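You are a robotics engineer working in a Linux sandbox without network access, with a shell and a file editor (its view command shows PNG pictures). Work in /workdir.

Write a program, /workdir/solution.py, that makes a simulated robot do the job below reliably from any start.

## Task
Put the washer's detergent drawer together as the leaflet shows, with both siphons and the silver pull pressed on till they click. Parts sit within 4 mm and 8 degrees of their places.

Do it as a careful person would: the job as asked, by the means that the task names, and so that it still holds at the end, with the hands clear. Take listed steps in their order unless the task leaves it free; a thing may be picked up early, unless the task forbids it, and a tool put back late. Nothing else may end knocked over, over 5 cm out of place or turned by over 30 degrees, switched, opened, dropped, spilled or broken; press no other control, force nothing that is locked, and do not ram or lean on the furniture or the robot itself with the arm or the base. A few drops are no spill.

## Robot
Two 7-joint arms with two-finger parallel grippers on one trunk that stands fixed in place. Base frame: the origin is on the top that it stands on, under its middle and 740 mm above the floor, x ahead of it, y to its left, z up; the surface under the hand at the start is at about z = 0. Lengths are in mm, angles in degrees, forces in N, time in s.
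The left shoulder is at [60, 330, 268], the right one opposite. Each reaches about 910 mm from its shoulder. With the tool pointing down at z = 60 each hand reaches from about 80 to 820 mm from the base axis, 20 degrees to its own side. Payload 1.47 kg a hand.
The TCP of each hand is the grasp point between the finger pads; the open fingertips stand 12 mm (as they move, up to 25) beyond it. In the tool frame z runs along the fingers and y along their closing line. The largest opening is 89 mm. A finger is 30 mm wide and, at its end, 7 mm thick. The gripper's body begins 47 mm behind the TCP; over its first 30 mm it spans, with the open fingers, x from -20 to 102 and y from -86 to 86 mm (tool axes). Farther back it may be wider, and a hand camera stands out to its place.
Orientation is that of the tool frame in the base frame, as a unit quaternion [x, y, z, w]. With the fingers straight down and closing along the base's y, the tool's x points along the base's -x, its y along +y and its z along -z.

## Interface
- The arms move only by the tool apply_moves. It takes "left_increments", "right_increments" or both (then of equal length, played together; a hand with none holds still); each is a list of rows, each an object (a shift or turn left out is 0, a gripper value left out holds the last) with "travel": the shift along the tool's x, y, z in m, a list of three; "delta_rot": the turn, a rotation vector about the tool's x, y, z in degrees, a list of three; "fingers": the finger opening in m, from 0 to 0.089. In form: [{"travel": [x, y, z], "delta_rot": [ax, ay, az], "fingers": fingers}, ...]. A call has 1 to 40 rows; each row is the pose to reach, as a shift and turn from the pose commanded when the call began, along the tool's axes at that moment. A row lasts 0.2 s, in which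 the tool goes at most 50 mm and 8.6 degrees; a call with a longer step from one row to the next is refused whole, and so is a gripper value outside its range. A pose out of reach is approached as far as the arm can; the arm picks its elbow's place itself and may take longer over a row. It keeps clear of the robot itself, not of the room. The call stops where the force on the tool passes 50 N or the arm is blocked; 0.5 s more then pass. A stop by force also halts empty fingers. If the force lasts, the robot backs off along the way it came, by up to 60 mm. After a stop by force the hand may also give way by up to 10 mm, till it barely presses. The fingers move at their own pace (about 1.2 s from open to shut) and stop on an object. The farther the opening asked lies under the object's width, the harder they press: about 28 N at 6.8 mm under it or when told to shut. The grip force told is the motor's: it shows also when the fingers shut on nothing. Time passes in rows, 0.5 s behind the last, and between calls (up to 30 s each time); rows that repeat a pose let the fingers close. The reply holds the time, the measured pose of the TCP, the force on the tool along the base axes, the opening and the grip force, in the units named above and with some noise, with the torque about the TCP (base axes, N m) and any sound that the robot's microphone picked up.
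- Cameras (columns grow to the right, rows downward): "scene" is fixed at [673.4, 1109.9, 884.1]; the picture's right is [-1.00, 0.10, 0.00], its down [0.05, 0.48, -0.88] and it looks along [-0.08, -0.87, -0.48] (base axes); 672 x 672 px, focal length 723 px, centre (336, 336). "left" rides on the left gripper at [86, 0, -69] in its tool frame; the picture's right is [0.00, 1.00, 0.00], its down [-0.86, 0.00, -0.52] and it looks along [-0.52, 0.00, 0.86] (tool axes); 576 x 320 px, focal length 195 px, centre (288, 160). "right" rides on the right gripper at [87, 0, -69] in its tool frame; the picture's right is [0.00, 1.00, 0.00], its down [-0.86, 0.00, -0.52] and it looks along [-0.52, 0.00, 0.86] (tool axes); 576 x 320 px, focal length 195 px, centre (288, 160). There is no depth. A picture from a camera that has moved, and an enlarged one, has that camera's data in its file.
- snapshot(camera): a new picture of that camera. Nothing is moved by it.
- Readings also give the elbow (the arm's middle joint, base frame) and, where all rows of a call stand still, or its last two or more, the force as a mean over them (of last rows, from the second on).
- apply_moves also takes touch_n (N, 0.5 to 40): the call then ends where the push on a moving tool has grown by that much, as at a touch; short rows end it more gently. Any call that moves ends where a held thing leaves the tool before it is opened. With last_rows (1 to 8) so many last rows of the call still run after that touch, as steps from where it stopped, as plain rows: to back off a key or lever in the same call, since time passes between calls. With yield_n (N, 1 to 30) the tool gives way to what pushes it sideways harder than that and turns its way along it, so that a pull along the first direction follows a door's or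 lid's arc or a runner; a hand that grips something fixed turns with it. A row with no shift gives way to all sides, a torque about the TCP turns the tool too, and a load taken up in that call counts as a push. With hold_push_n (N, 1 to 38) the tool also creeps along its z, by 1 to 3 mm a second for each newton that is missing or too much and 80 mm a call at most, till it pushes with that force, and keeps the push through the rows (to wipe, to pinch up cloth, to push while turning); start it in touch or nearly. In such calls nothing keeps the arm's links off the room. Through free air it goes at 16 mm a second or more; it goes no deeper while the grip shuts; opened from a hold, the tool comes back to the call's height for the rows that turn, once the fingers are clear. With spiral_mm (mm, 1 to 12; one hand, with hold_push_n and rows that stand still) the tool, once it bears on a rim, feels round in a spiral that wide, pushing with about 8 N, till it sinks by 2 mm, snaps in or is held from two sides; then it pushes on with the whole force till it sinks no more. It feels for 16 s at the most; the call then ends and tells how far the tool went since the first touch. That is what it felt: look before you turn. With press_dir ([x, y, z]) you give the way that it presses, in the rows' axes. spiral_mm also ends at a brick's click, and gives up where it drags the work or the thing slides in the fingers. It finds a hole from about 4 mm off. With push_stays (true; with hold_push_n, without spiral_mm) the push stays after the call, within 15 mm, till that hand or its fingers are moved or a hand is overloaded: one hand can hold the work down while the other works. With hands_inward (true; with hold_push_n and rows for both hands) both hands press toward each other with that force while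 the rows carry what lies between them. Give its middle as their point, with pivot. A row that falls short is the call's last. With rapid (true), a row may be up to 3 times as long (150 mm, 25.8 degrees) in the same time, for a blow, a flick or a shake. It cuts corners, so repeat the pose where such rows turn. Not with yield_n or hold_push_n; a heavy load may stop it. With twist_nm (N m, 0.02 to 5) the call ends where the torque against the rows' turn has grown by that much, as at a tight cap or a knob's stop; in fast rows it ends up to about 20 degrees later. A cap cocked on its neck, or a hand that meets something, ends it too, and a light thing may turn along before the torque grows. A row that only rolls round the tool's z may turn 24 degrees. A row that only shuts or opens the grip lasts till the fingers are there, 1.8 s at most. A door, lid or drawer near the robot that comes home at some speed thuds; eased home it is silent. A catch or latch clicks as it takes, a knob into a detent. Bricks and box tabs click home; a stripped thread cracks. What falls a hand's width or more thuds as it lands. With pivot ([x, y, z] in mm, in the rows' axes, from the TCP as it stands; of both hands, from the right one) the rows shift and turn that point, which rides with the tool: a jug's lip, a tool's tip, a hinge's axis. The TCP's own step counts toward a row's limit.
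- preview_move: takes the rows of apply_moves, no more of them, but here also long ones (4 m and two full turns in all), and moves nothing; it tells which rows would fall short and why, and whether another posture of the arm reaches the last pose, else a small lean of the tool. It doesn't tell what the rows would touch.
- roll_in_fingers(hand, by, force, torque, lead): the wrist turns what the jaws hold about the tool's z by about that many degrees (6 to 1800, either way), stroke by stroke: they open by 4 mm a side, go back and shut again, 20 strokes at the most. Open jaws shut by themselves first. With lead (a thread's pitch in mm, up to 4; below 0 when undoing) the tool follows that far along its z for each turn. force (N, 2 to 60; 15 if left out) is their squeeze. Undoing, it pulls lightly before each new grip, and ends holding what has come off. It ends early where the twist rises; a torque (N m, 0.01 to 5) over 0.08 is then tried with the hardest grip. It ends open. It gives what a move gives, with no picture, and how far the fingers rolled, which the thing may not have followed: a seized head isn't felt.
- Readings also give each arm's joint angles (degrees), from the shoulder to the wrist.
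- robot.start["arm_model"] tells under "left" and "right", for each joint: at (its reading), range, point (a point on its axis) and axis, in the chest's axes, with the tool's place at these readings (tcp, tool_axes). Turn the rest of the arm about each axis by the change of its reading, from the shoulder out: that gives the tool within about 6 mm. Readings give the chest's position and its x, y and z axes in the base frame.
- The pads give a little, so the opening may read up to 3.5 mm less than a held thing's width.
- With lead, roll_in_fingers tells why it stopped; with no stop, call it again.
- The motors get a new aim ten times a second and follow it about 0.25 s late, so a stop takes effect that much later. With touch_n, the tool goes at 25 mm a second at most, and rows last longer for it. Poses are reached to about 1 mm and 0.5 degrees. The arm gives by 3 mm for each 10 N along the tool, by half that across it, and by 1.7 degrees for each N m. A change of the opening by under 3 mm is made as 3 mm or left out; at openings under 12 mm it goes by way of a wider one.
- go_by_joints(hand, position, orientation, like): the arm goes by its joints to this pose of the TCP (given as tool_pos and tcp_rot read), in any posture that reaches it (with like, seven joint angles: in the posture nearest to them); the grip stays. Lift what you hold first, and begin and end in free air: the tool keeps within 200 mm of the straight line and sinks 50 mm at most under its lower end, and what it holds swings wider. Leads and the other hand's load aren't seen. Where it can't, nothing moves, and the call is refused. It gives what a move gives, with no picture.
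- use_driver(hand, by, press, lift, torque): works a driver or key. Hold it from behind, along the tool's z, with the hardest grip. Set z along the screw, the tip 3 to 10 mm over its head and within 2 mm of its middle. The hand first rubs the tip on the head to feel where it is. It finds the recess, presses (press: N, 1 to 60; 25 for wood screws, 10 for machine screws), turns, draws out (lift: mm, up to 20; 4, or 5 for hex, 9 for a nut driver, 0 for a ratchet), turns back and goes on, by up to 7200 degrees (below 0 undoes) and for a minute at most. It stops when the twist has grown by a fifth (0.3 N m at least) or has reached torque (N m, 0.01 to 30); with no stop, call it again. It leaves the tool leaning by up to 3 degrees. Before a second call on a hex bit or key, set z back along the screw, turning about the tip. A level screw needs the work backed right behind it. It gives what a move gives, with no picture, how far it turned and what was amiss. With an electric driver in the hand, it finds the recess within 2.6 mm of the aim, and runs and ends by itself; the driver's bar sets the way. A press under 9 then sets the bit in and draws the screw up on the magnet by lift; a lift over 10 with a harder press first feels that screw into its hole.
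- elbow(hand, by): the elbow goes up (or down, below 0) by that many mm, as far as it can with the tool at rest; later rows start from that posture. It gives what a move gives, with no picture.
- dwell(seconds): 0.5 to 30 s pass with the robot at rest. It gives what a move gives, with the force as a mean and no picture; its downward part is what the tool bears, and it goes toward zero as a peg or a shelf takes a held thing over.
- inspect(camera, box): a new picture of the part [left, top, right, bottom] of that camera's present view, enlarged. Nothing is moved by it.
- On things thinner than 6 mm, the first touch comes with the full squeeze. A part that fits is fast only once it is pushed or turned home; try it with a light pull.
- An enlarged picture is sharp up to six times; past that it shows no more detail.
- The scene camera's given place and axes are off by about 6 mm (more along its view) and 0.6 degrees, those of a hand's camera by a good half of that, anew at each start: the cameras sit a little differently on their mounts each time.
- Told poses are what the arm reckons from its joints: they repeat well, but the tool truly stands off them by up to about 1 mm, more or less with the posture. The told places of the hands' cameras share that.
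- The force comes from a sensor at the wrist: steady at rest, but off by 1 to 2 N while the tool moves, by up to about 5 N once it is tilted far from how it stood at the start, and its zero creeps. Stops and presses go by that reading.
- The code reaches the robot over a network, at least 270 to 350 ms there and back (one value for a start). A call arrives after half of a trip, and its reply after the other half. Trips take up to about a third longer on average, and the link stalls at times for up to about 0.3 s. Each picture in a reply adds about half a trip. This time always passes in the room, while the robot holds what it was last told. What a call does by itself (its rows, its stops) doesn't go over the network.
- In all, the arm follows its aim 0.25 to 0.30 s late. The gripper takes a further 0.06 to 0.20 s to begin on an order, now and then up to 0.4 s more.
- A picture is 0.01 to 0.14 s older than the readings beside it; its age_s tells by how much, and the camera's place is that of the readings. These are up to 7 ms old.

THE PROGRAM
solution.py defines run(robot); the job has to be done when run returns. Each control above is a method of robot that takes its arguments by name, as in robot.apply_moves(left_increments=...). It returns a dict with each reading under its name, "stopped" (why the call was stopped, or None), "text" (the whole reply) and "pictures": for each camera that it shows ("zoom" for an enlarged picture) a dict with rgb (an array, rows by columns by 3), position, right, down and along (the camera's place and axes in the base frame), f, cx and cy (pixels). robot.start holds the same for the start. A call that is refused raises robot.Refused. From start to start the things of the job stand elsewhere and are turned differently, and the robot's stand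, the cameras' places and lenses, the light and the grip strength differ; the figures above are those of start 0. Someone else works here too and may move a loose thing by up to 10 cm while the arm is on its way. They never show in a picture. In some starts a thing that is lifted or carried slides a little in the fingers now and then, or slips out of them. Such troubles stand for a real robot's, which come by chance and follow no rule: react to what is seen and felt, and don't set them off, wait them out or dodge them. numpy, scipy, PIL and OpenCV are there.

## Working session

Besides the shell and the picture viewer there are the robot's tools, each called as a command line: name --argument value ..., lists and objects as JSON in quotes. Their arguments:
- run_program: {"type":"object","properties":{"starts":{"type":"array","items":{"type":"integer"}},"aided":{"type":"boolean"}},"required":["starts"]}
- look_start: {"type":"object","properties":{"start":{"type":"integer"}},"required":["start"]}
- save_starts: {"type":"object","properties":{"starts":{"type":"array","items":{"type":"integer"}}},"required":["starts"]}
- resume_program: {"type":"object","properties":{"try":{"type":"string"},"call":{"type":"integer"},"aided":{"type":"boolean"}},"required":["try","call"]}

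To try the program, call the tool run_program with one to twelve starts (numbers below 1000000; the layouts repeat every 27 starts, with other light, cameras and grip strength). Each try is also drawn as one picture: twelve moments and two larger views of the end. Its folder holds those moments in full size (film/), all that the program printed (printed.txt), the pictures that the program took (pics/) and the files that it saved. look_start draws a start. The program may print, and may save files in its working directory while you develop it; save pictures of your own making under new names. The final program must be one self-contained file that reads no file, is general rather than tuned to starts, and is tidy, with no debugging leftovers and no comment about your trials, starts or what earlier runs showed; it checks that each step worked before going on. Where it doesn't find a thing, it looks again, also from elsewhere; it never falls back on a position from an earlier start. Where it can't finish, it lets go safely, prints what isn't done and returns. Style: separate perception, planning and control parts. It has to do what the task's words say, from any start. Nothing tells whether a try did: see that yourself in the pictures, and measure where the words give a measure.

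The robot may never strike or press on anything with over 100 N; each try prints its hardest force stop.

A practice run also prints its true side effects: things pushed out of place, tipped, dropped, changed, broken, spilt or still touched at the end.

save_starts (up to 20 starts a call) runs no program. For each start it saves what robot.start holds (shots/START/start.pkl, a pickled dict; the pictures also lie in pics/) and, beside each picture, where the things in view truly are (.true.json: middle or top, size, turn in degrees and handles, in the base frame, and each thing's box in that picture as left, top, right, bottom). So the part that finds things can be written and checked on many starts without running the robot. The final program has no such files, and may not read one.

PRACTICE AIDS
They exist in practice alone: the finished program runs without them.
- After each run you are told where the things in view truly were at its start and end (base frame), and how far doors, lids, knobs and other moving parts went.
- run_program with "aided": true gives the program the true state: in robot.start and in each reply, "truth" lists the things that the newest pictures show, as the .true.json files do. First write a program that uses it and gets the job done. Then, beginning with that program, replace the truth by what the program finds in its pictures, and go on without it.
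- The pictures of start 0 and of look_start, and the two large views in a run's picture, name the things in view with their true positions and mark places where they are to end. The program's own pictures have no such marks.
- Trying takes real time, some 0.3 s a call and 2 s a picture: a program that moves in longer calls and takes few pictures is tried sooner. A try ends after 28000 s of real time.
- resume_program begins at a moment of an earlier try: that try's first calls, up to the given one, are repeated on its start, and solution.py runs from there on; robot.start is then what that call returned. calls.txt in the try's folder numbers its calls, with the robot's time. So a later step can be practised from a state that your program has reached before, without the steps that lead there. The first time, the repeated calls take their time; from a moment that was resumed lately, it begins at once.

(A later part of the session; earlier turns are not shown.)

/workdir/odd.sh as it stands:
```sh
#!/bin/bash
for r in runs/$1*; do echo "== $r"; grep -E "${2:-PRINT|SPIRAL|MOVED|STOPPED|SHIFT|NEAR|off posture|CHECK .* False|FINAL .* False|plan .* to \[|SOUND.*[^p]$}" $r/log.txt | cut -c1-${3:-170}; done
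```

run_program --starts '[0,2,6,9,17,20,25,13]' --aided true

```text
start 0: the program ran to its end; ended at 968 s after 537 calls; force stops 0; side effects: none; picture: runs/017_start0/film.png
truly, at the start (base frame, mm): detergent drawer shell middle [566.0, 53.0, 20.0], turned -104.0 degrees; teal flap middle [616.0, -166.0, 35.0], turned 86.0 degrees; dark sieve middle [608.0, -266.0, 35.0], turned 86.0 degrees; orange flap middle [615.0, 245.0, 35.0], turned 90.0 degrees; gel cup middle [528.0, 301.0, 32.0], turned 2.0 degrees; slotted cover middle [406.0, 353.0, 22.0], turned 49.0 degrees; release catch middle [535.0, 230.0, 32.0], turned -110.0 degrees; drawer front panel middle [438.0, -204.0, 43.0], turned 86.0 degrees; blue siphon middle [577.0, 240.0, 18.0], turned -152.0 degrees; pink siphon middle [614.0, 349.0, 20.0], turned 79.0 degrees; silver drawer pull middle [667.0, -334.0, 17.0], turned 139.0 degrees; detergent drawer leaflet middle [230.0, -41.0, 133.0], turned 102.0 degrees; insert board middle [530.0, 295.0, 11.0], turned 90.0 degrees; panel board middle [537.0, -211.0, 11.0], turned 86.0 degrees
truly, at the end (base frame, mm): detergent drawer shell middle [566.0, 55.0, 20.0], turned -104.0 degrees; teal flap middle [581.0, 104.0, 31.0], turned -105.0 degrees; dark sieve middle [647.0, 86.0, 31.0], turned 75.0 degrees; orange flap middle [527.0, 3.0, 31.0], turned 76.0 degrees; gel cup middle [523.0, 118.0, 28.0], turned -104.0 degrees; slotted cover middle [507.0, 60.0, 44.0], turned 76.0 degrees; release catch middle [588.0, 39.0, 28.0], turned -104.0 degrees; drawer front panel middle [451.0, 86.0, 36.0], turned -104.0 degrees; blue siphon middle [639.0, 26.0, 32.0], turned -136.0 degrees; pink siphon middle [605.0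, -17.0, 32.0], turned -140.0 degrees; silver drawer pull middle [442.0, 88.0, 60.0], turned -104.0 degrees
[330] The slotted cover: it is no longer there.
[484] The silver pull: the front panel has moved.
[536] The drawer is put together.
[536] TRUE worst 2.5 mm front panel, 2 deg; off: [] real 1146s

start 2: the program ran to its end; ended at 1146 s after 577 calls; force stops 0; side effects: none; picture: runs/017_start2/film.png
truly, at the start (base frame, mm): detergent drawer shell middle [547.0, 29.0, 20.0], turned 109.0 degrees; teal flap middle [605.0, -170.0, 35.0], turned 90.0 degrees; dark sieve middle [605.0, -270.0, 35.0], turned 90.0 degrees; orange flap middle [615.0, 245.0, 35.0], turned 90.0 degrees; gel cup middle [445.0, 245.0, 32.0], turned 90.0 degrees; slotted cover middle [415.0, 353.0, 24.0], turned -43.0 degrees; release catch middle [699.0, 355.0, 7.0], turned -77.0 degrees; drawer front panel middle [530.0, -221.0, 43.0], turned 91.0 degrees; blue siphon middle [537.0, 279.0, 18.0], turned -112.0 degrees; pink siphon middle [519.0, 212.0, 19.0], turned -169.0 degrees; silver drawer pull middle [676.0, -265.0, 16.0], turned -95.0 degrees; detergent drawer leaflet middle [218.0, 25.0, 133.0], turned 92.0 degrees; insert board middle [530.0, 295.0, 11.0], turned 90.0 degrees; panel board middle [530.0, -220.0, 11.0], turned 90.0 degrees
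truly, at the end (base frame, mm): detergent drawer shell middle [549.0, 29.0, 20.0], turned 109.0 degrees; teal flap middle [564.0, -19.0, 31.0], turned 109.0 degrees; dark sieve middle [500.0, -41.0, 31.0], turned 109.0 degrees; orange flap middle [553.0, 94.0, 31.0], turned -71.0 degrees; gel cup middle [620.0, 1.0, 28.0], turned -71.0 degrees; slotted cover middle [601.0, 58.0, 44.0], turned -71.0 degrees; release catch middle [522.0, 31.0, 28.0], turned 109.0 degrees; drawer front panel middle [661.0, 69.0, 36.0], turned 109.0 degrees; blue siphon middle [472.0, 13.0, 32.0], turned 74.0 degrees; pink siphon middle [477.0, 68.0, 32.0], turned 51.0 degrees; silver drawer pull middle [670.0, 72.0, 60.0], turned 109.0 degrees
[576] The drawer is put together.
[576] TRUE worst 2.0 mm silver pull, 2 deg; off: [] real 1347s

start 6: the program ran to its end; ended at 950 s after 549 calls; force stops 1, the hardest at 75 N; side effects: none; picture: runs/017_start6/film.png
truly, at the start (base frame, mm): detergent drawer shell middle [555.0, -35.0, 20.0], turned 91.0 degrees; teal flap middle [596.0, -265.0, 35.0], turned 90.0 degrees; dark sieve middle [596.0, -365.0, 35.0], turned 90.0 degrees; orange flap middle [615.0, 145.0, 35.0], turned 90.0 degrees; gel cup middle [445.0, 145.0, 32.0], turned 90.0 degrees; slotted cover middle [418.0, 245.0, 25.0], turned -11.0 degrees; release catch middle [639.0, 167.0, 32.0], turned -93.0 degrees; drawer front panel middle [396.0, -438.0, 35.0], turned 154.0 degrees; blue siphon middle [549.0, 198.0, 18.0], turned -142.0 degrees; pink siphon middle [589.0, 250.0, 20.0], turned 69.0 degrees; silver drawer pull middle [674.0, -338.0, 16.0], turned -95.0 degrees; insert board middle [530.0, 195.0, 11.0], turned 90.0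 degrees; detergent drawer leaflet middle [216.0, 51.0, 133.0], turned 89.0 degrees; panel board middle [521.0, -315.0, 11.0], turned 90.0 degrees
truly, at the end (base frame, mm): detergent drawer shell middle [556.0, -37.0, 20.0], turned 92.0 degrees; teal flap middle [596.0, -265.0, 35.0], turned 90.0 degrees; dark sieve middle [596.0, -365.0, 35.0], turned 90.0 degrees; orange flap middle [580.0, 23.0, 31.0], turned 91.0 degrees; gel cup middle [445.0, 145.0, 32.0], turned 90.0 degrees; slotted cover middle [376.0, 246.0, 15.0], turned 0.0 degrees; release catch middle [531.0, -28.0, 28.0], turned -89.0 degrees; drawer front panel middle [396.0, -438.0, 35.0], turned 154.0 degrees; blue siphon middle [478.0, -29.0, 32.0], turned -107.0 degrees; pink siphon middle [500.0, 21.0, 32.0], turned 82.0 degrees; silver drawer pull middle [674.0, -338.0, 16.0], turned -95.0 degrees; panel board middle [521.0, -315.0, 11.0], turned 90.0 degrees
[294] The teal flap: the swing was stopped (right hand): the force on the tool passed its limit at 75 N (the readings are from after the stop); the commanded pose is now the measured one.
[310] The teal flap: the arm finds no way there.
[326] The teal flap: the arm finds no way there.
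[341] The teal flap: the arm finds no way there.
[357] The teal flap: the arm finds no way there.
[372] The teal flap: the arm finds no way there.
[387] The teal flap: the arm finds no way there.
[403] The teal flap: the arm finds no way there.
[418] The teal flap: the arm finds no way there.
[434] The teal flap: the arm finds no way there.
[449] The teal flap: the arm finds no way there.
[464] The teal flap: the arm finds no way there.
[479] The teal flap: the arm finds no way there.
[495] The teal flap: the arm finds no way there.
[495] Stopped: the teal flap won't go in.
[496] Not fitted: teal flap, dark sieve, slotted cover, gel cup, front panel, silver pull.
[496] TRUE worst 491.3 mm front panel, 173 deg; off: ['teal flap', 'dark sieve', 'slotted cover', 'gel cup', 'front panel', 'silver pull'] real 1073s

start 9: the program ran to its end; ended at 1085 s after 612 calls; force stops 0; side effects: none; picture: runs/017_start9/film.png
truly, at the start (base frame, mm): detergent drawer shell middle [568.0, -64.0, 20.0], turned 164.0 degrees; teal flap middle [605.0, -270.0, 35.0], turned 90.0 degrees; dark sieve middle [605.0, -370.0, 35.0], turned 90.0 degrees; orange flap middle [615.0, 145.0, 35.0], turned 90.0 degrees; gel cup middle [445.0, 145.0, 32.0], turned 90.0 degrees; slotted cover middle [437.0, 240.0, 27.0], turned 18.0 degrees; release catch middle [690.0, 323.0, 7.0], turned 126.0 degrees; drawer front panel middle [388.0, -434.0, 35.0], turned 134.0 degrees; blue siphon middle [612.0, 215.0, 18.0], turned -149.0 degrees; pink siphon middle [577.0, 148.0, 20.0], turned 61.0 degrees; silver drawer pull middle [544.0, -288.0, 19.0], turned -91.0 degrees; insert board middle [530.0, 195.0, 11.0], turned 90.0 degrees; panel board middle [530.0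, -320.0, 11.0], turned 90.0 degrees; detergent drawer leaflet middle [201.0, -40.0, 133.0], turned 78.0 degrees
truly, at the end (base frame, mm): detergent drawer shell middle [570.0, -69.0, 20.0], turned 164.0 degrees; teal flap middle [622.0, -74.0, 11.0], turned -109.0 degrees; dark sieve middle [605.0, -370.0, 35.0], turned 90.0 degrees; orange flap middle [519.0, -29.0, 31.0], turned 164.0 degrees; gel cup middle [445.0, 145.0, 32.0], turned 90.0 degrees; slotted cover middle [437.0, 240.0, 27.0], turned 18.0 degrees; release catch middle [554.0, -91.0, 28.0], turned -16.0 degrees; drawer front panel middle [388.0, -434.0, 35.0], turned 134.0 degrees; blue siphon middle [539.0, -142.0, 32.0], turned 51.0 degrees; pink siphon middle [497.0, -106.0, 32.0], turned -150.0 degrees; silver drawer pull middle [544.0, -288.0, 19.0], turned -91.0 degrees; detergent drawer leaflet middle [202.0, -41.0, 133.0], turned 80.0 degrees; panel board middle [530.0, -320.0, 11.0], turned 90.0 degrees
[331] The teal flap: the swing was stopped (right hand): the held thing left the tool; the commanded pose is now the measured one.
[370] The teal flap: it can't be taken hold of.
[403] The teal flap: it can't be taken hold of.
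[411] The teal flap: it can't be taken hold of.
[436] The teal flap: it can't be taken hold of.
[461] The teal flap: it can't be taken hold of.
[486] The teal flap: it can't be taken hold of.
[510] The teal flap: it can't be taken hold of.
[518] The teal flap: it can't be taken hold of.
[535] The teal flap: it can't be taken hold of.
[552] The teal flap: it can't be taken hold of.
[576] The teal flap: it can't be taken hold of.
[584] The teal flap: it can't be taken hold of.
[608] The teal flap: it can't be taken hold of.
[608] Stopped: the teal flap won't go in.
[609] Not fitted: teal flap, dark sieve, slotted cover, gel cup, front panel, silver pull.
[609] TRUE worst 524.4 mm front panel, 105 deg; off: ['teal flap', 'dark sieve', 'slotted cover', 'gel cup', 'front panel', 'silver pull'] real 1280s

start 17: the program ran to its end; ended at 789 s after 425 calls; force stops 0; side effects: none; picture: runs/017_start17/film.png
truly, at the start (base frame, mm): detergent drawer shell middle [512.0, 27.0, 20.0], turned 94.0 degrees; teal flap middle [555.0, -170.0, 35.0], turned 90.0 degrees; dark sieve middle [555.0, -270.0, 35.0], turned 90.0 degrees; orange flap middle [566.0, 241.0, 35.0], turned 90.0 degrees; gel cup middle [455.0, 216.0, 32.0], turned 62.0 degrees; slotted cover middle [491.0, 319.0, 19.0], turned -4.0 degrees; release catch middle [541.0, 314.0, 32.0], turned -77.0 degrees; drawer front panel middle [423.0, -261.0, 43.0], turned 88.0 degrees; blue siphon middle [597.0, 266.0, 18.0], turned 73.0 degrees; pink siphon middle [612.0, 354.0, 18.0], turned -89.0 degrees; silver drawer pull middle [637.0, -227.0, 10.0], turned 72.0 degrees; insert board middle [481.0, 291.0, 11.0], turned 90.0 degrees; panel board middle [480.0, -220.0, 11.0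], turned 90.0 degrees; detergent drawer leaflet middle [173.0, -46.0, 133.0], turned 92.0 degrees
truly, at the end (base frame, mm): detergent drawer shell middle [514.0, 28.0, 20.0], turned 94.0 degrees; teal flap middle [515.0, -22.0, 31.0], turned 94.0 degrees; dark sieve middle [447.0, -29.0, 48.0], turned 95.0 degrees; orange flap middle [534.0, 90.0, 31.0], turned 94.0 degrees; gel cup middle [455.0, 216.0, 32.0], turned 62.0 degrees; slotted cover middle [462.0, 329.0, 19.0], turned -3.0 degrees; release catch middle [488.0, 37.0, 28.0], turned -86.0 degrees; drawer front panel middle [425.0, -261.0, 43.0], turned 88.0 degrees; blue siphon middle [435.0, 33.0, 32.0], turned 37.0 degrees; pink siphon middle [455.0, 85.0, 32.0], turned -115.0 degrees; silver drawer pull middle [637.0, -227.0, 10.0], turned 72.0 degrees; panel board middle [482.0, -220.0, 11.0], turned 90.0 degrees; insert board middle [481.0, 291.0, 11.0], turned 90.0 degrees; detergent drawer leaflet middle [173.0, -46.0, 133.0], turned 92.0 degrees
[327] The dark sieve: something is in the way.
[336] The dark sieve: it can't be taken hold of.
[344] The dark sieve: it can't be taken hold of.
[352] The dark sieve: it can't be taken hold of.
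[360] The dark sieve: it can't be taken hold of.
[368] The dark sieve: it can't be taken hold of.
[376] The dark sieve: it can't be taken hold of.
[384] The dark sieve: it can't be taken hold of.
[392] The dark sieve: it can't be taken hold of.
[400] The dark sieve: it can't be taken hold of.
[408] The dark sieve: it can't be taken hold of.
[416] The dark sieve: it can't be taken hold of.
[424] The dark sieve: it can't be taken hold of.
[424] Stopped: the dark sieve won't go in.
[425] Not fitted: dark sieve, slotted cover, gel cup, front panel, silver pull.
[425] TRUE worst 362.1 mm front panel, 83 deg; off: ['dark sieve', 'slotted cover', 'gel cup', 'front panel', 'silver pull'] real 980s

start 20: the program ran to its end; ended at 1551 s after 745 calls; force stops 1, the hardest at 62 N; side effects: none; picture: runs/017_start20/film.png
truly, at the start (base frame, mm): detergent drawer shell middle [536.0, -267.0, 20.0], turned 92.0 degrees; teal flap middle [338.0, -315.0, 35.0], turned 6.0 degrees; dark sieve middle [239.0, -326.0, 35.0], turned 6.0 degrees; orange flap middle [738.0, -305.0, 35.0], turned 1.0 degrees; gel cup middle [734.0, -135.0, 32.0], turned 1.0 degrees; slotted cover middle [828.0, -127.0, 26.0], turned 108.0 degrees; release catch middle [698.0, -338.0, 32.0], turned -107.0 degrees; drawer front panel middle [269.0, -148.0, 43.0], turned 6.0 degrees; blue siphon middle [797.0, -187.0, 18.0], turned -152.0 degrees; pink siphon middle [728.0, -265.0, 20.0], turned 43.0 degrees; silver drawer pull middle [165.0, -248.0, 18.0], turned 52.0 degrees; detergent drawer leaflet middle [495.0, 102.0, 133.0], turned -19.0 degrees; insert board middle [786.0, -218.0, 11.0], turned 1.0 degrees; panel board middle [280.0, -246.0, 11.0], turned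 6.0 degrees
truly, at the end (base frame, mm): detergent drawer shell middle [535.0, -268.0, 20.0], turned 92.0 degrees; teal flap middle [535.0, -318.0, 31.0], turned -88.0 degrees; dark sieve middle [467.0, -320.0, 31.0], turned 91.0 degrees; orange flap middle [559.0, -207.0, 31.0], turned -89.0 degrees; gel cup middle [594.0, -316.0, 28.0], turned 91.0 degrees; slotted cover middle [592.0, -257.0, 44.0], turned 91.0 degrees; release catch middle [510.0, -259.0, 28.0], turned -89.0 degrees; drawer front panel middle [654.0, -265.0, 36.0], turned 92.0 degrees; blue siphon middle [457.0, -260.0, 32.0], turned -84.0 degrees; pink siphon middle [479.0, -210.0, 32.0], turned -79.0 degrees; silver drawer pull middle [165.0, -248.0, 18.0], turned 52.0 degrees; panel board middle [280.0, -247.0, 11.0], turned 6.0 degrees
[82] The pink siphon: the shell has moved.
[132] The blue siphon: it can't be taken hold of.
[321] The dark sieve: the swing was stopped (left hand): the force on the tool passed its limit at 62 N (the readings are from after the stop); the commanded pose is now the measured one.
[348] The dark sieve: the lift was stopped in row 6 (left hand): the held thing left the tool; the commanded pose is now the measured one.
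[518] The silver pull: the arm finds no way there.
[531] The silver pull: the arm finds no way there.
[544] The silver pull: the arm finds no way there.
[557] The silver pull: the arm finds no way there.
[570] The silver pull: the arm finds no way there.
[583] The silver pull: the arm finds no way there.
[596] The silver pull: the arm finds no way there.
[609] The silver pull: the arm finds no way there.
[622] The silver pull: the arm finds no way there.
[635] The silver pull: the arm finds no way there.
[648] The silver pull: the arm finds no way there.
[661] The silver pull: the arm finds no way there.
[674] The silver pull: the arm finds no way there.
[687] The silver pull: the arm finds no way there.
[687] Stopped: the silver pull won't go in.
[688] Not fitted: silver pull.
[688] TRUE worst 498.8 mm silver pull, 40 deg; off: ['silver pull'] real 1796s

start 25: the program ran to its end; ended at 1167 s after 612 calls; force stops 0; side effects: none; picture: runs/017_start25/film.png
truly, at the start (base frame, mm): detergent drawer shell middle [559.0, 24.0, 20.0], turned 0.0 degrees; teal flap middle [605.0, -170.0, 35.0], turned 90.0 degrees; dark sieve middle [605.0, -270.0, 35.0], turned 90.0 degrees; orange flap middle [615.0, 245.0, 35.0], turned 90.0 degrees; gel cup middle [456.0, 266.0, 32.0], turned -64.0 degrees; slotted cover middle [455.0, 345.0, 27.0], turned 90.0 degrees; release catch middle [565.0, 249.0, 32.0], turned -30.0 degrees; drawer front panel middle [431.0, -220.0, 43.0], turned 90.0 degrees; blue siphon middle [559.0, 316.0, 18.0], turned -29.0 degrees; pink siphon middle [668.0, 204.0, 17.0], turned -71.0 degrees; silver drawer pull middle [648.0, -299.0, 19.0], turned 99.0 degrees; panel board middle [530.0, -220.0, 11.0], turned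 90.0 degrees; detergent drawer leaflet middle [207.0, -40.0, 133.0], turned 76.0 degrees; insert board middle [530.0, 295.0, 11.0], turned 90.0 degrees
truly, at the end (base frame, mm): detergent drawer shell middle [567.0, 29.0, 20.0], turned -1.0 degrees; teal flap middle [517.0, 31.0, 31.0], turned -1.0 degrees; dark sieve middle [519.0, 100.0, 31.0], turned 179.0 degrees; orange flap middle [627.0, 3.0, 31.0], turned 179.0 degrees; gel cup middle [516.0, -29.0, 28.0], turned 179.0 degrees; slotted cover middle [576.0, -29.0, 44.0], turned 179.0 degrees; release catch middle [578.0, 53.0, 28.0], turned 179.0 degrees; drawer front panel middle [566.0, -90.0, 36.0], turned -1.0 degrees; blue siphon middle [578.0, 107.0, 32.0], turned 13.0 degrees; pink siphon middle [628.0, 83.0, 32.0], turned -53.0 degrees; silver drawer pull middle [566.0, -100.0, 60.0], turned -1.0 degrees; detergent drawer leaflet middle [210.0, -41.0, 133.0], turned 77.0 degrees; panel board middle [530.0, -220.0, 11.0], turned 90.0 degrees
[61] The pink siphon: it is no longer there.
[326] The teal flap: it doesn't find its way in.
[611] The drawer is put together.
[611] TRUE worst 2.4 mm silver pull, 2 deg; off: [] real 1388s

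start 13: the program ran to its end; ended at 1175 s after 666 calls; force stops 0; side effects: none; picture: runs/017_start13/film.png
truly, at the start (base frame, mm): detergent drawer shell middle [498.0, -35.0, 20.0], turned 90.0 degrees; teal flap middle [610.0, -209.0, 35.0], turned 99.0 degrees; dark sieve middle [626.0, -308.0, 35.0], turned 99.0 degrees; orange flap middle [615.0, 195.0, 35.0], turned 90.0 degrees; gel cup middle [449.0, 219.0, 32.0], turned 144.0 degrees; slotted cover middle [455.0, 295.0, 27.0], turned 90.0 degrees; release catch middle [545.0, 108.0, 7.0], turned 30.0 degrees; drawer front panel middle [542.0, -372.0, 43.0], turned -52.0 degrees; blue siphon middle [608.0, 300.0, 18.0], turned 129.0 degrees; pink siphon middle [580.0, 233.0, 20.0], turned -43.0 degrees; silver drawer pull middle [504.0, -212.0, 19.0], turned 100.0 degrees; insert board middle [530.0, 245.0, 11.0], turned 90.0 degrees; detergent drawer leaflet middle [235.0, -108.0, 133.0], turned 85.0 degrees; panel board middle [544.0, -271.0, 11.0], turned 99.0 degrees
truly, at the end (base frame, mm): detergent drawer shell middle [500.0, -36.0, 20.0], turned 90.0 degrees; teal flap middle [498.0, -87.0, 35.0], turned 176.0 degrees; dark sieve middle [430.0, -86.0, 31.0], turned 91.0 degrees; orange flap middle [525.0, 24.0, 31.0], turned 90.0 degrees; gel cup middle [558.0, -86.0, 28.0], turned 90.0 degrees; slotted cover middle [558.0, -25.0, 44.0], turned 90.0 degrees; release catch middle [475.0, -26.0, 28.0], turned -90.0 degrees; drawer front panel middle [619.0, -35.0, 36.0], turned 90.0 degrees; blue siphon middle [422.0, -26.0, 32.0], turned -36.0 degrees; pink siphon middle [445.0, 24.0, 32.0], turned -110.0 degrees; silver drawer pull middle [629.0,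 -35.0, 60.0], turned 90.0 degrees
[143] The blue siphon: the lift was stopped in row 2 (left hand): the held thing left the tool; the commanded pose is now the measured one.
[307] The teal flap: it is no longer in the fingers.
[308] The teal flap: the lift was stopped in row 1 (right hand): the held thing left the tool; the commanded pose is now the measured one.
[469] The slotted cover: the lift was stopped in row 2 (left hand): the held thing left the tool; the commanded pose is now the measured one.
[572] The front panel: the approach was stopped in row 5 (right hand): the held thing left the tool; the commanded pose is now the measured one.
[665] The drawer is put together.
[665] TRUE worst 4.3 mm teal flap, 90 deg; off: ['teal flap'] real 1328s
```

```bash
cd /workdir; ./odd.sh 017 'SPIRAL|MOVED|STOPPED|SHIFT|NEAR|off posture|CHECK .* False|FINAL .* False|plan .* to \[|SOUND.*[^p]$' 165
```

```text
== runs/017_start0
[111 v42 250s] plan left to [ 537. -234. 17.] cost 27.7 grip 1.9 w21 pick tilt 5 camup True open 27 c2.7 | place tilt 5 open 37 drop 0 c3.4
== runs/017_start13
[61 v28 159s] MOVED leaflet 0.30 122.00 |T d=[-4.2 -1.2 -0.3] tilt 0/0 dyaw 0.5
[97 v39 247s] SPIRAL 0.71 stopped in row 2 (left hand): it sank and bears again, or is held from two sides; the commanded pose is now the measured one [-0.4 -0.88 -0
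[125 v47 288s] MOVED release catch 0.30 67.50 |T d=[0. 0.8 1.5] tilt 87/87 dyaw 0.3
[143 v54 323s] STOPPED apply_moves stopped in row 2 (left hand): the held thing left the tool; the commanded pose is now the measured one
[201 v74 425s] plan left to [554. 272. 8.] cost 21.8 grip 3.9 w26 pick tilt 19 camup False open 42 c1.3 | place tilt 68 open 42 drop 0 c11.5
[308 v110 608s] STOPPED apply_moves stopped in row 1 (right hand): the held thing left the tool; the commanded pose is now the measured one
[357 v129 681s] CHECK teal flap False [0.80 26.55 0.33]
[368 v134 693s] MOVED dark sieve 0.23 85.00 |T d=[ 1.3 8.5 -1.7] tilt 1/0 dyaw 0.6
[376 v139 702s] MOVED front panel 0.28 265.00 |T d=[1.7 1.7 1.7] tilt 0/0 dyaw 0.0
[384 v144 713s] MOVED silver pull 0.26 155.00 |T d=[2.1 2.2 1. ] tilt 3/0 dyaw -0.1
[469 v177 850s] STOPPED apply_moves stopped in row 2 (left hand): the held thing left the tool; the commanded pose is now the measured one
[550 v208 976s] MOVED silver pull 0.31 99.50 |T d=[0.8 1.6 1.8] tilt 3/0 dyaw 0.2
[572 v217 1014s] STOPPED apply_moves stopped in row 5 (right hand): the held thing left the tool; the commanded pose is now the measured one
[583 v222 1029s] MOVED panel board 0.31 118.00 |T d=[3. 1.5 0.9] tilt 0/0 dyaw 0.3
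[608 v237 1068s] MOVED leaflet 0.32 149.00 |T d=[-3.6 1.2 0.1] tilt 0/0 dyaw 0.3
== runs/017_start17
[194 v74 402s] MOVED slotted cover 0.22 256.00 |T d=[ 29.2 -10. 0.4] tilt 1/0 dyaw -0.4
[302 v113 581s] CHECK dark sieve False [0.11 26.82 0.84]
== runs/017_start2
[58 v28 160s] MOVED slotted cover 0.29 51.50 |T d=[ 2.7 -1.4 -5.8] tilt 134/17 dyaw -9.9
[117 v47 271s] MOVED release catch 0.18 125.50 |T d=[ 0.4 1.1 -0.4] tilt 88/87 dyaw 1.2
[127 v52 286s] MOVED gel cup 0.23 263.00 |T d=[-33.3 -42.7 0.3] tilt 0/0 dyaw -1.1
[179 v68 386s] NEAR LEAFLET go_by_joints left 13.59 [-3.2 50.5 -1.8 56.5 7.7 86.8 23.8]
[182 v71 386s] plan left to [596. 328. 14.] cost 32.7 grip 1.7 w26 pick tilt 4 camup True open 42 c1.1 | place tilt 3 open 42 drop 0 c2.8
[474 v172 920s] plan right to [ 524. -230. 19.] cost 32.0 grip 1.2 w22 pick tilt 2 camup False open 38 c1.2 | place tilt 0 open 38 drop 0 c2.1
[500 v180 995s] plan right to [ 530. -216. 8.] cost 19.9 grip 6.2 w80 pick tilt 45 camup False open 89 c1.8 | place tilt 45 open 89 drop 0 c9.7
== runs/017_start20
[140 v60 325s] plan right to [ 834. -252. 17.] cost 31.4 grip 6.0 w21 pick tilt 16 camup True open 31 c2.0 | place tilt 15 open 37 drop 0 c2.4
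[320 v121 660s] SHIFT detergent drawer leaflet [495.00 102.00 133.00] [478.00 -11.00 133.00]
[321 v121 660s] STOPPED go_by_joints stopped (left hand): the force on the tool passed its limit at 62 N (the readings are from after the stop); the commanded pose i
[331 v126 671s] MOVED leaflet 0.09 266.50 |T d=[ 17.2 112.8 0. ] tilt 0/0 dyaw 2.9
[348 v132 705s] STOPPED apply_moves stopped in row 6 (left hand): the held thing left the tool; the commanded pose is now the measured one
[359 v137 719s] MOVED shell 0.31 42.00 |T d=[-0.5 -1.2 -0.5] tilt 0/0 dyaw -0.4
[514 v196 999s] plan left to [ 275. -243. 8.] cost 26.5 grip 0.6 w32 pick tilt 10 camup False open 48 c3.8 | place tilt 15 open 48 drop 0 c2.4
[527 v201 1041s] plan left to [ 275. -243. 8.] cost 26.0 grip 0.5 w32 pick tilt 10 camup False open 48 c3.6 | place tilt 15 open 48 drop 0 c2.4
[540 v206 1082s] plan left to [ 275. -243. 8.] cost 26.0 grip 0.5 w32 pick tilt 10 camup False open 48 c3.7 | place tilt 15 open 48 drop 0 c2.4
[553 v211 1122s] plan left to [ 275. -243. 8.] cost 26.0 grip 0.5 w32 pick tilt 10 camup False open 48 c3.7 | place tilt 15 open 48 drop 0 c2.4
[566 v216 1164s] plan left to [ 275. -243. 8.] cost 26.1 grip 0.6 w32 pick tilt 10 camup False open 48 c3.7 | place tilt 15 open 48 drop 0 c2.4
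[579 v221 1206s] plan left to [ 275. -243. 8.] cost 26.1 grip 0.6 w32 pick tilt 10 camup False open 48 c3.7 | place tilt 15 open 48 drop 0 c2.4
[592 v226 1247s] plan left to [ 275. -243. 8.] cost 26.1 grip 0.6 w32 pick tilt 10 camup False open 48 c3.7 | place tilt 15 open 48 drop 0 c2.4
[605 v231 1287s] plan left to [ 275. -243. 8.] cost 26.0 grip 0.6 w32 pick tilt 10 camup False open 48 c3.7 | place tilt 15 open 48 drop 0 c2.4
[618 v236 1328s] plan left to [ 275. -243. 8.] cost 25.9 grip 0.5 w32 pick tilt 10 camup False open 48 c3.6 | place tilt 15 open 48 drop 0 c2.4
[631 v241 1368s] plan left to [ 275. -243. 8.] cost 26.1 grip 0.6 w32 pick tilt 10 camup False open 48 c3.7 | place tilt 15 open 48 drop 0 c2.4
[644 v246 1408s] plan left to [ 275. -243. 8.] cost 26.0 grip 0.6 w32 pick tilt 10 camup False open 48 c3.7 | place tilt 15 open 48 drop 0 c2.4
[657 v251 1449s] plan left to [ 275. -243. 8.] cost 26.1 grip 0.6 w32 pick tilt 10 camup False open 48 c3.7 | place tilt 15 open 48 drop 0 c2.4
[670 v256 1490s] plan left to [ 275. -243. 8.] cost 26.0 grip 0.6 w32 pick tilt 10 camup False open 48 c3.7 | place tilt 15 open 48 drop 0 c2.4
[683 v261 1528s] plan left to [ 275. -243. 8.] cost 26.1 grip 0.6 w32 pick tilt 10 camup False open 48 c3.7 | place tilt 15 open 48 drop 0 c2.4
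== runs/017_start25
[57 v28 154s] plan left to [ 511. -206. 19.] cost 30.0 grip 0.6 w25 pick tilt 2 camup True open 41 c1.6 | place tilt 18 open 41 drop 0 c3.2
[82 v40 213s] MOVED dark sieve 0.14 42.00 |T d=[203.2 -65.3 -27.8] tilt 79/0 dyaw 55.0
[86 v41 226s] NEAR LEAFLET go_by_joints right 13.85 [ 21.8 44.5 -24.8 83.3 -1. 30.1 -141.6]
[93 v45 237s] NEAR LEAFLET go_by_joints right 7.57 [ 6.2 37.7 -25.5 82.9 24.7 49.7 -26.6]
[326 v126 662s] SPIRAL 34.46 None [ -0.66 -0.97 -34.46 -0.28 0.11 -2.74]
[349 v136 715s] SHIFT detergent drawer shell [558.00 23.00 20.00] [567.00 30.00 20.00]
[350 v136 715s] SPIRAL 26.39 stopped in row 2 (right hand): it sank and bears again, or is held from two sides; the commanded pose is now the measured one [ -1.32 4.
[353 v137 719s] CHECK teal flap False [0.03 26.39 0.00]
[476 v186 929s] off posture [ -1. -2.7 10.4 141.1 0.6 41.4 124.7] [ 16.05 -2.66 -6.68 141.09 -0.73 41.41 126. ]
[513 v199 990s] MOVED silver pull 0.33 142.00 |T d=[ 0.8 -0.4 -0.9] tilt 3/0 dyaw 0.6
== runs/017_start6
[168 v61 349s] CHECK blue siphon False [0.82 2.94 0.84]
[177 v66 361s] MOVED teal flap 0.28 88.50 |T d=[-0.2 0.1 -1.6] tilt 1/0 dyaw 0.6
[186 v71 372s] MOVED slotted cover 0.26 144.00 |T d=[42.4 -1.7 8.5] tilt 16/10 dyaw -8.8
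[198 v76 391s] MOVED silver pull 0.31 213.50 |T d=[-0.5 -0.9 0.9] tilt 88/90 dyaw -0.5
[291 v117 542s] MOVED dark sieve 0.23 117.50 |T d=[-685. 324. -23.4] tilt 114/0 dyaw 8.7
[293 v117 554s] SHIFT detergent drawer leaflet [216.00 51.00 133.00] [114.00 -57.00 147.00]
[294 v117 554s] STOPPED go_by_joints stopped (right hand): the force on the tool passed its limit at 75 N (the readings are from after the stop); the commanded pose 
[294 v117 556s] SHIFT detergent drawer leaflet [114.00 -57.00 147.00] [137.00 -60.00 133.00]
[296 v117 559s] NEAR LEAFLET go_by_joints right -0.64 [ 7.8 38.7 4.4 78.9 -3.3 62.4 -137. ]
[299 v119 565s] SHIFT detergent drawer leaflet [137.00 -60.00 133.00] [187.00 -66.00 133.00]
[303 v122 565s] MOVED leaflet 0.12 84.50 |T d=[ 32.2 116.9 -1.1] tilt 0/0 dyaw -6.7
[320 v128 598s] MOVED leaflet 0.16 164.00 |T d=[ 31.2 117.9 -1.1] tilt 0/0 dyaw -6.7
[327 v129 622s] SHIFT detergent drawer leaflet [188.00 -67.00 133.00] [200.00 -72.00 133.00]
[335 v134 627s] MOVED leaflet 0.20 167.00 |T d=[ 19.2 122.9 -1.1] tilt 0/0 dyaw -9.7
[351 v140 657s] MOVED leaflet 0.22 164.50 |T d=[ 19.2 122.9 -1.1] tilt 0/0 dyaw -9.7
[366 v146 686s] MOVED leaflet 0.23 164.50 |T d=[ 19.2 122.9 -1.1] tilt 0/0 dyaw -9.7
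[381 v152 717s] MOVED leaflet 0.24 164.00 |T d=[ 19.2 122.9 -1.1] tilt 0/0 dyaw -9.7
[397 v158 748s] MOVED leaflet 0.20 162.00 |T d=[ 19.2 122.9 -1.1] tilt 0/0 dyaw -9.7
[412 v164 779s] MOVED leaflet 0.23 167.50 |T d=[ 17.2 123.9 -1.1] tilt 0/0 dyaw -10.7
[428 v170 810s] MOVED leaflet 0.23 168.50 |T d=[ 17.2 123.9 -1.1] tilt 0/0 dyaw -10.7
[443 v176 840s] MOVED leaflet 0.21 167.00 |T d=[ 17.2 123.9 -1.1] tilt 0/0 dyaw -10.7
[458 v182 869s] MOVED leaflet 0.20 164.50 |T d=[ 17.2 123.9 -1.1] tilt 0/0 dyaw -10.7
[473 v188 900s] MOVED leaflet 0.21 173.50 |T d=[ 17.2 123.9 -1.1] tilt 0/0 dyaw -10.7
[489 v194 930s] MOVED leaflet 0.20 166.50 |T d=[ 17.2 123.9 -1.1] tilt 0/0 dyaw -10.7
== runs/017_start9
[65 v33 162s] plan left to [513. 236. 19.] cost 24.2 grip 2.0 w22 pick tilt 3 camup True open 32 c1.6 | place tilt 3 open 38 drop 0 c2.2
[165 v61 356s] SPIRAL -3.67 stopped in row 2 (left hand): it sank and bears again, or is held from two sides; the commanded pose is now the measured one [ 3.54 6.44 
[186 v64 387s] CHECK blue siphon False [0.43 -0.00 0.00]
[195 v69 400s] MOVED dark sieve 0.25 87.50 |T d=[ 0.2 -0. -1.8] tilt 1/0 dyaw -0.7
[216 v80 433s] NEAR LEAFLET go_by_joints left 13.56 [ 10.7 71.2 2.5 22.6 -25.1 105.8 -50.7]
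[221 v84 436s] plan left to [555. 219. 8.] cost 23.0 grip 4.5 w26 pick tilt 21 camup False open 42 c2.1 | place tilt 68 open 42 drop 0 c11.3
[331 v120 620s] STOPPED go_by_joints stopped (right hand): the held thing left the tool; the commanded pose is now the measured one
[354 v131 655s] MOVED panel board 0.27 115.00 |T d=[-0.2 -0.1 -0.8] tilt 0/0 dyaw -0.0
[359 v133 669s] NEAR LEAFLET go_by_joints right 4.77 [ 10. 47.5 -23.6 52.6 17.4 82.6 -68.5]
[362 v136 669s] MOVED silver pull 0.21 162.00 |T d=[ 0.3 0.2 -0.1] tilt 1/0 dyaw 0.1
[378 v146 694s] MOVED panel board 0.29 114.00 |T d=[-0.6 -0.3 -1. ] tilt 0/0 dyaw 0.1
[386 v151 708s] MOVED dark sieve 0.33 95.50 |T d=[-0.2 -0.2 -1. ] tilt 0/0 dyaw 0.1
[395 v156 718s] MOVED silver pull 0.22 162.50 |T d=[-0.3 0. -0.6] tilt 0/0 dyaw -0.0
[420 v171 772s] MOVED panel board 0.24 104.00 |T d=[-0.5 -0.2 -1. ] tilt 0/0 dyaw 0.1
[428 v176 782s] MOVED silver pull 0.25 163.00 |T d=[-0.1 0.4 -0.8] tilt 2/0 dyaw -0.3
[444 v186 814s] MOVED dark sieve 0.32 96.50 |T d=[-0.2 -0.1 -0.9] tilt 0/0 dyaw 0.0
[452 v191 824s] MOVED silver pull 0.21 162.00 |T d=[-0.2 0.1 -0.5] tilt 2/0 dyaw -0.0
[469 v201 855s] MOVED dark sieve 0.32 93.50 |T d=[-0.4 -0.1 -1.3] tilt 0/0 dyaw 0.2
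[477 v206 864s] MOVED silver pull 0.20 163.00 |T d=[-0.2 0.5 -0.6] tilt 1/0 dyaw 0.0
[494 v216 892s] MOVED dark sieve 0.33 96.50 |T d=[-0.3 -0.1 -1.1] tilt 0/0 dyaw 0.2
[502 v221 901s] MOVED silver pull 0.20 162.00 |T d=[-0.3 0.4 -0.3] tilt 1/0 dyaw 0.0
[526 v236 942s] MOVED silver pull 0.24 158.50 |T d=[-0.7 0.1 -0.9] tilt 1/0 dyaw -0.2
[543 v246 970s] MOVED silver pull 0.24 162.00 |T d=[-0.3 0.2 -0.4] tilt 1/0 dyaw 0.0
[560 v256 1000s] MOVED panel board 0.32 122.00 |T d=[-0.8 -0.3 -1.1] tilt 0/0 dyaw -0.0
[568 v261 1011s] MOVED silver pull 0.22 162.00 |T d=[-0.3 0.4 -0.3] tilt 1/0 dyaw -0.0
[592 v276 1054s] MOVED panel board 0.33 122.00 |T d=[-0.7 -0.3 -1.1] tilt 0/0 dyaw 0.0
[600 v281 1065s] MOVED silver pull 0.25 156.00 |T d=[-0.6 0.2 -1.2] tilt 1/0 dyaw -0.1
```

```bash
cd /workdir; ls; wc -l src/*.py
```

```text
base.py
build.py
cadfit.py
cal13.pkl
cal8.pkl
cal8b.pkl
cal9.pkl
collect_tail.py
dev.py
dev_tail.py
mont.py
o1.txt
o2.txt
odd.sh
off.py
pics
poses13_0.pkl
poses13_17.pkl
poses13_2.pkl
poses13_20.pkl
runs
shots
show.sh
solution.py
src
src_ctx3
start0
t1.py
t10.py
t11.py
t12.py
t13.py
t14.py
t15.py
t16.py
t2.py
t3.py
t4.py
t5.py
t6.py
t7.py
t8.py
t9.py
tab.py
tr.py
v1.py
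  208 src/geom.py
  235 src/grasp.py
  188 src/hand.py
  258 src/job.py
   76 src/kin.py
  155 src/look.py
  212 src/parts.py
  152 src/room.py
   39 src/scene.py
  401 src/vision.py
 1924 total
```

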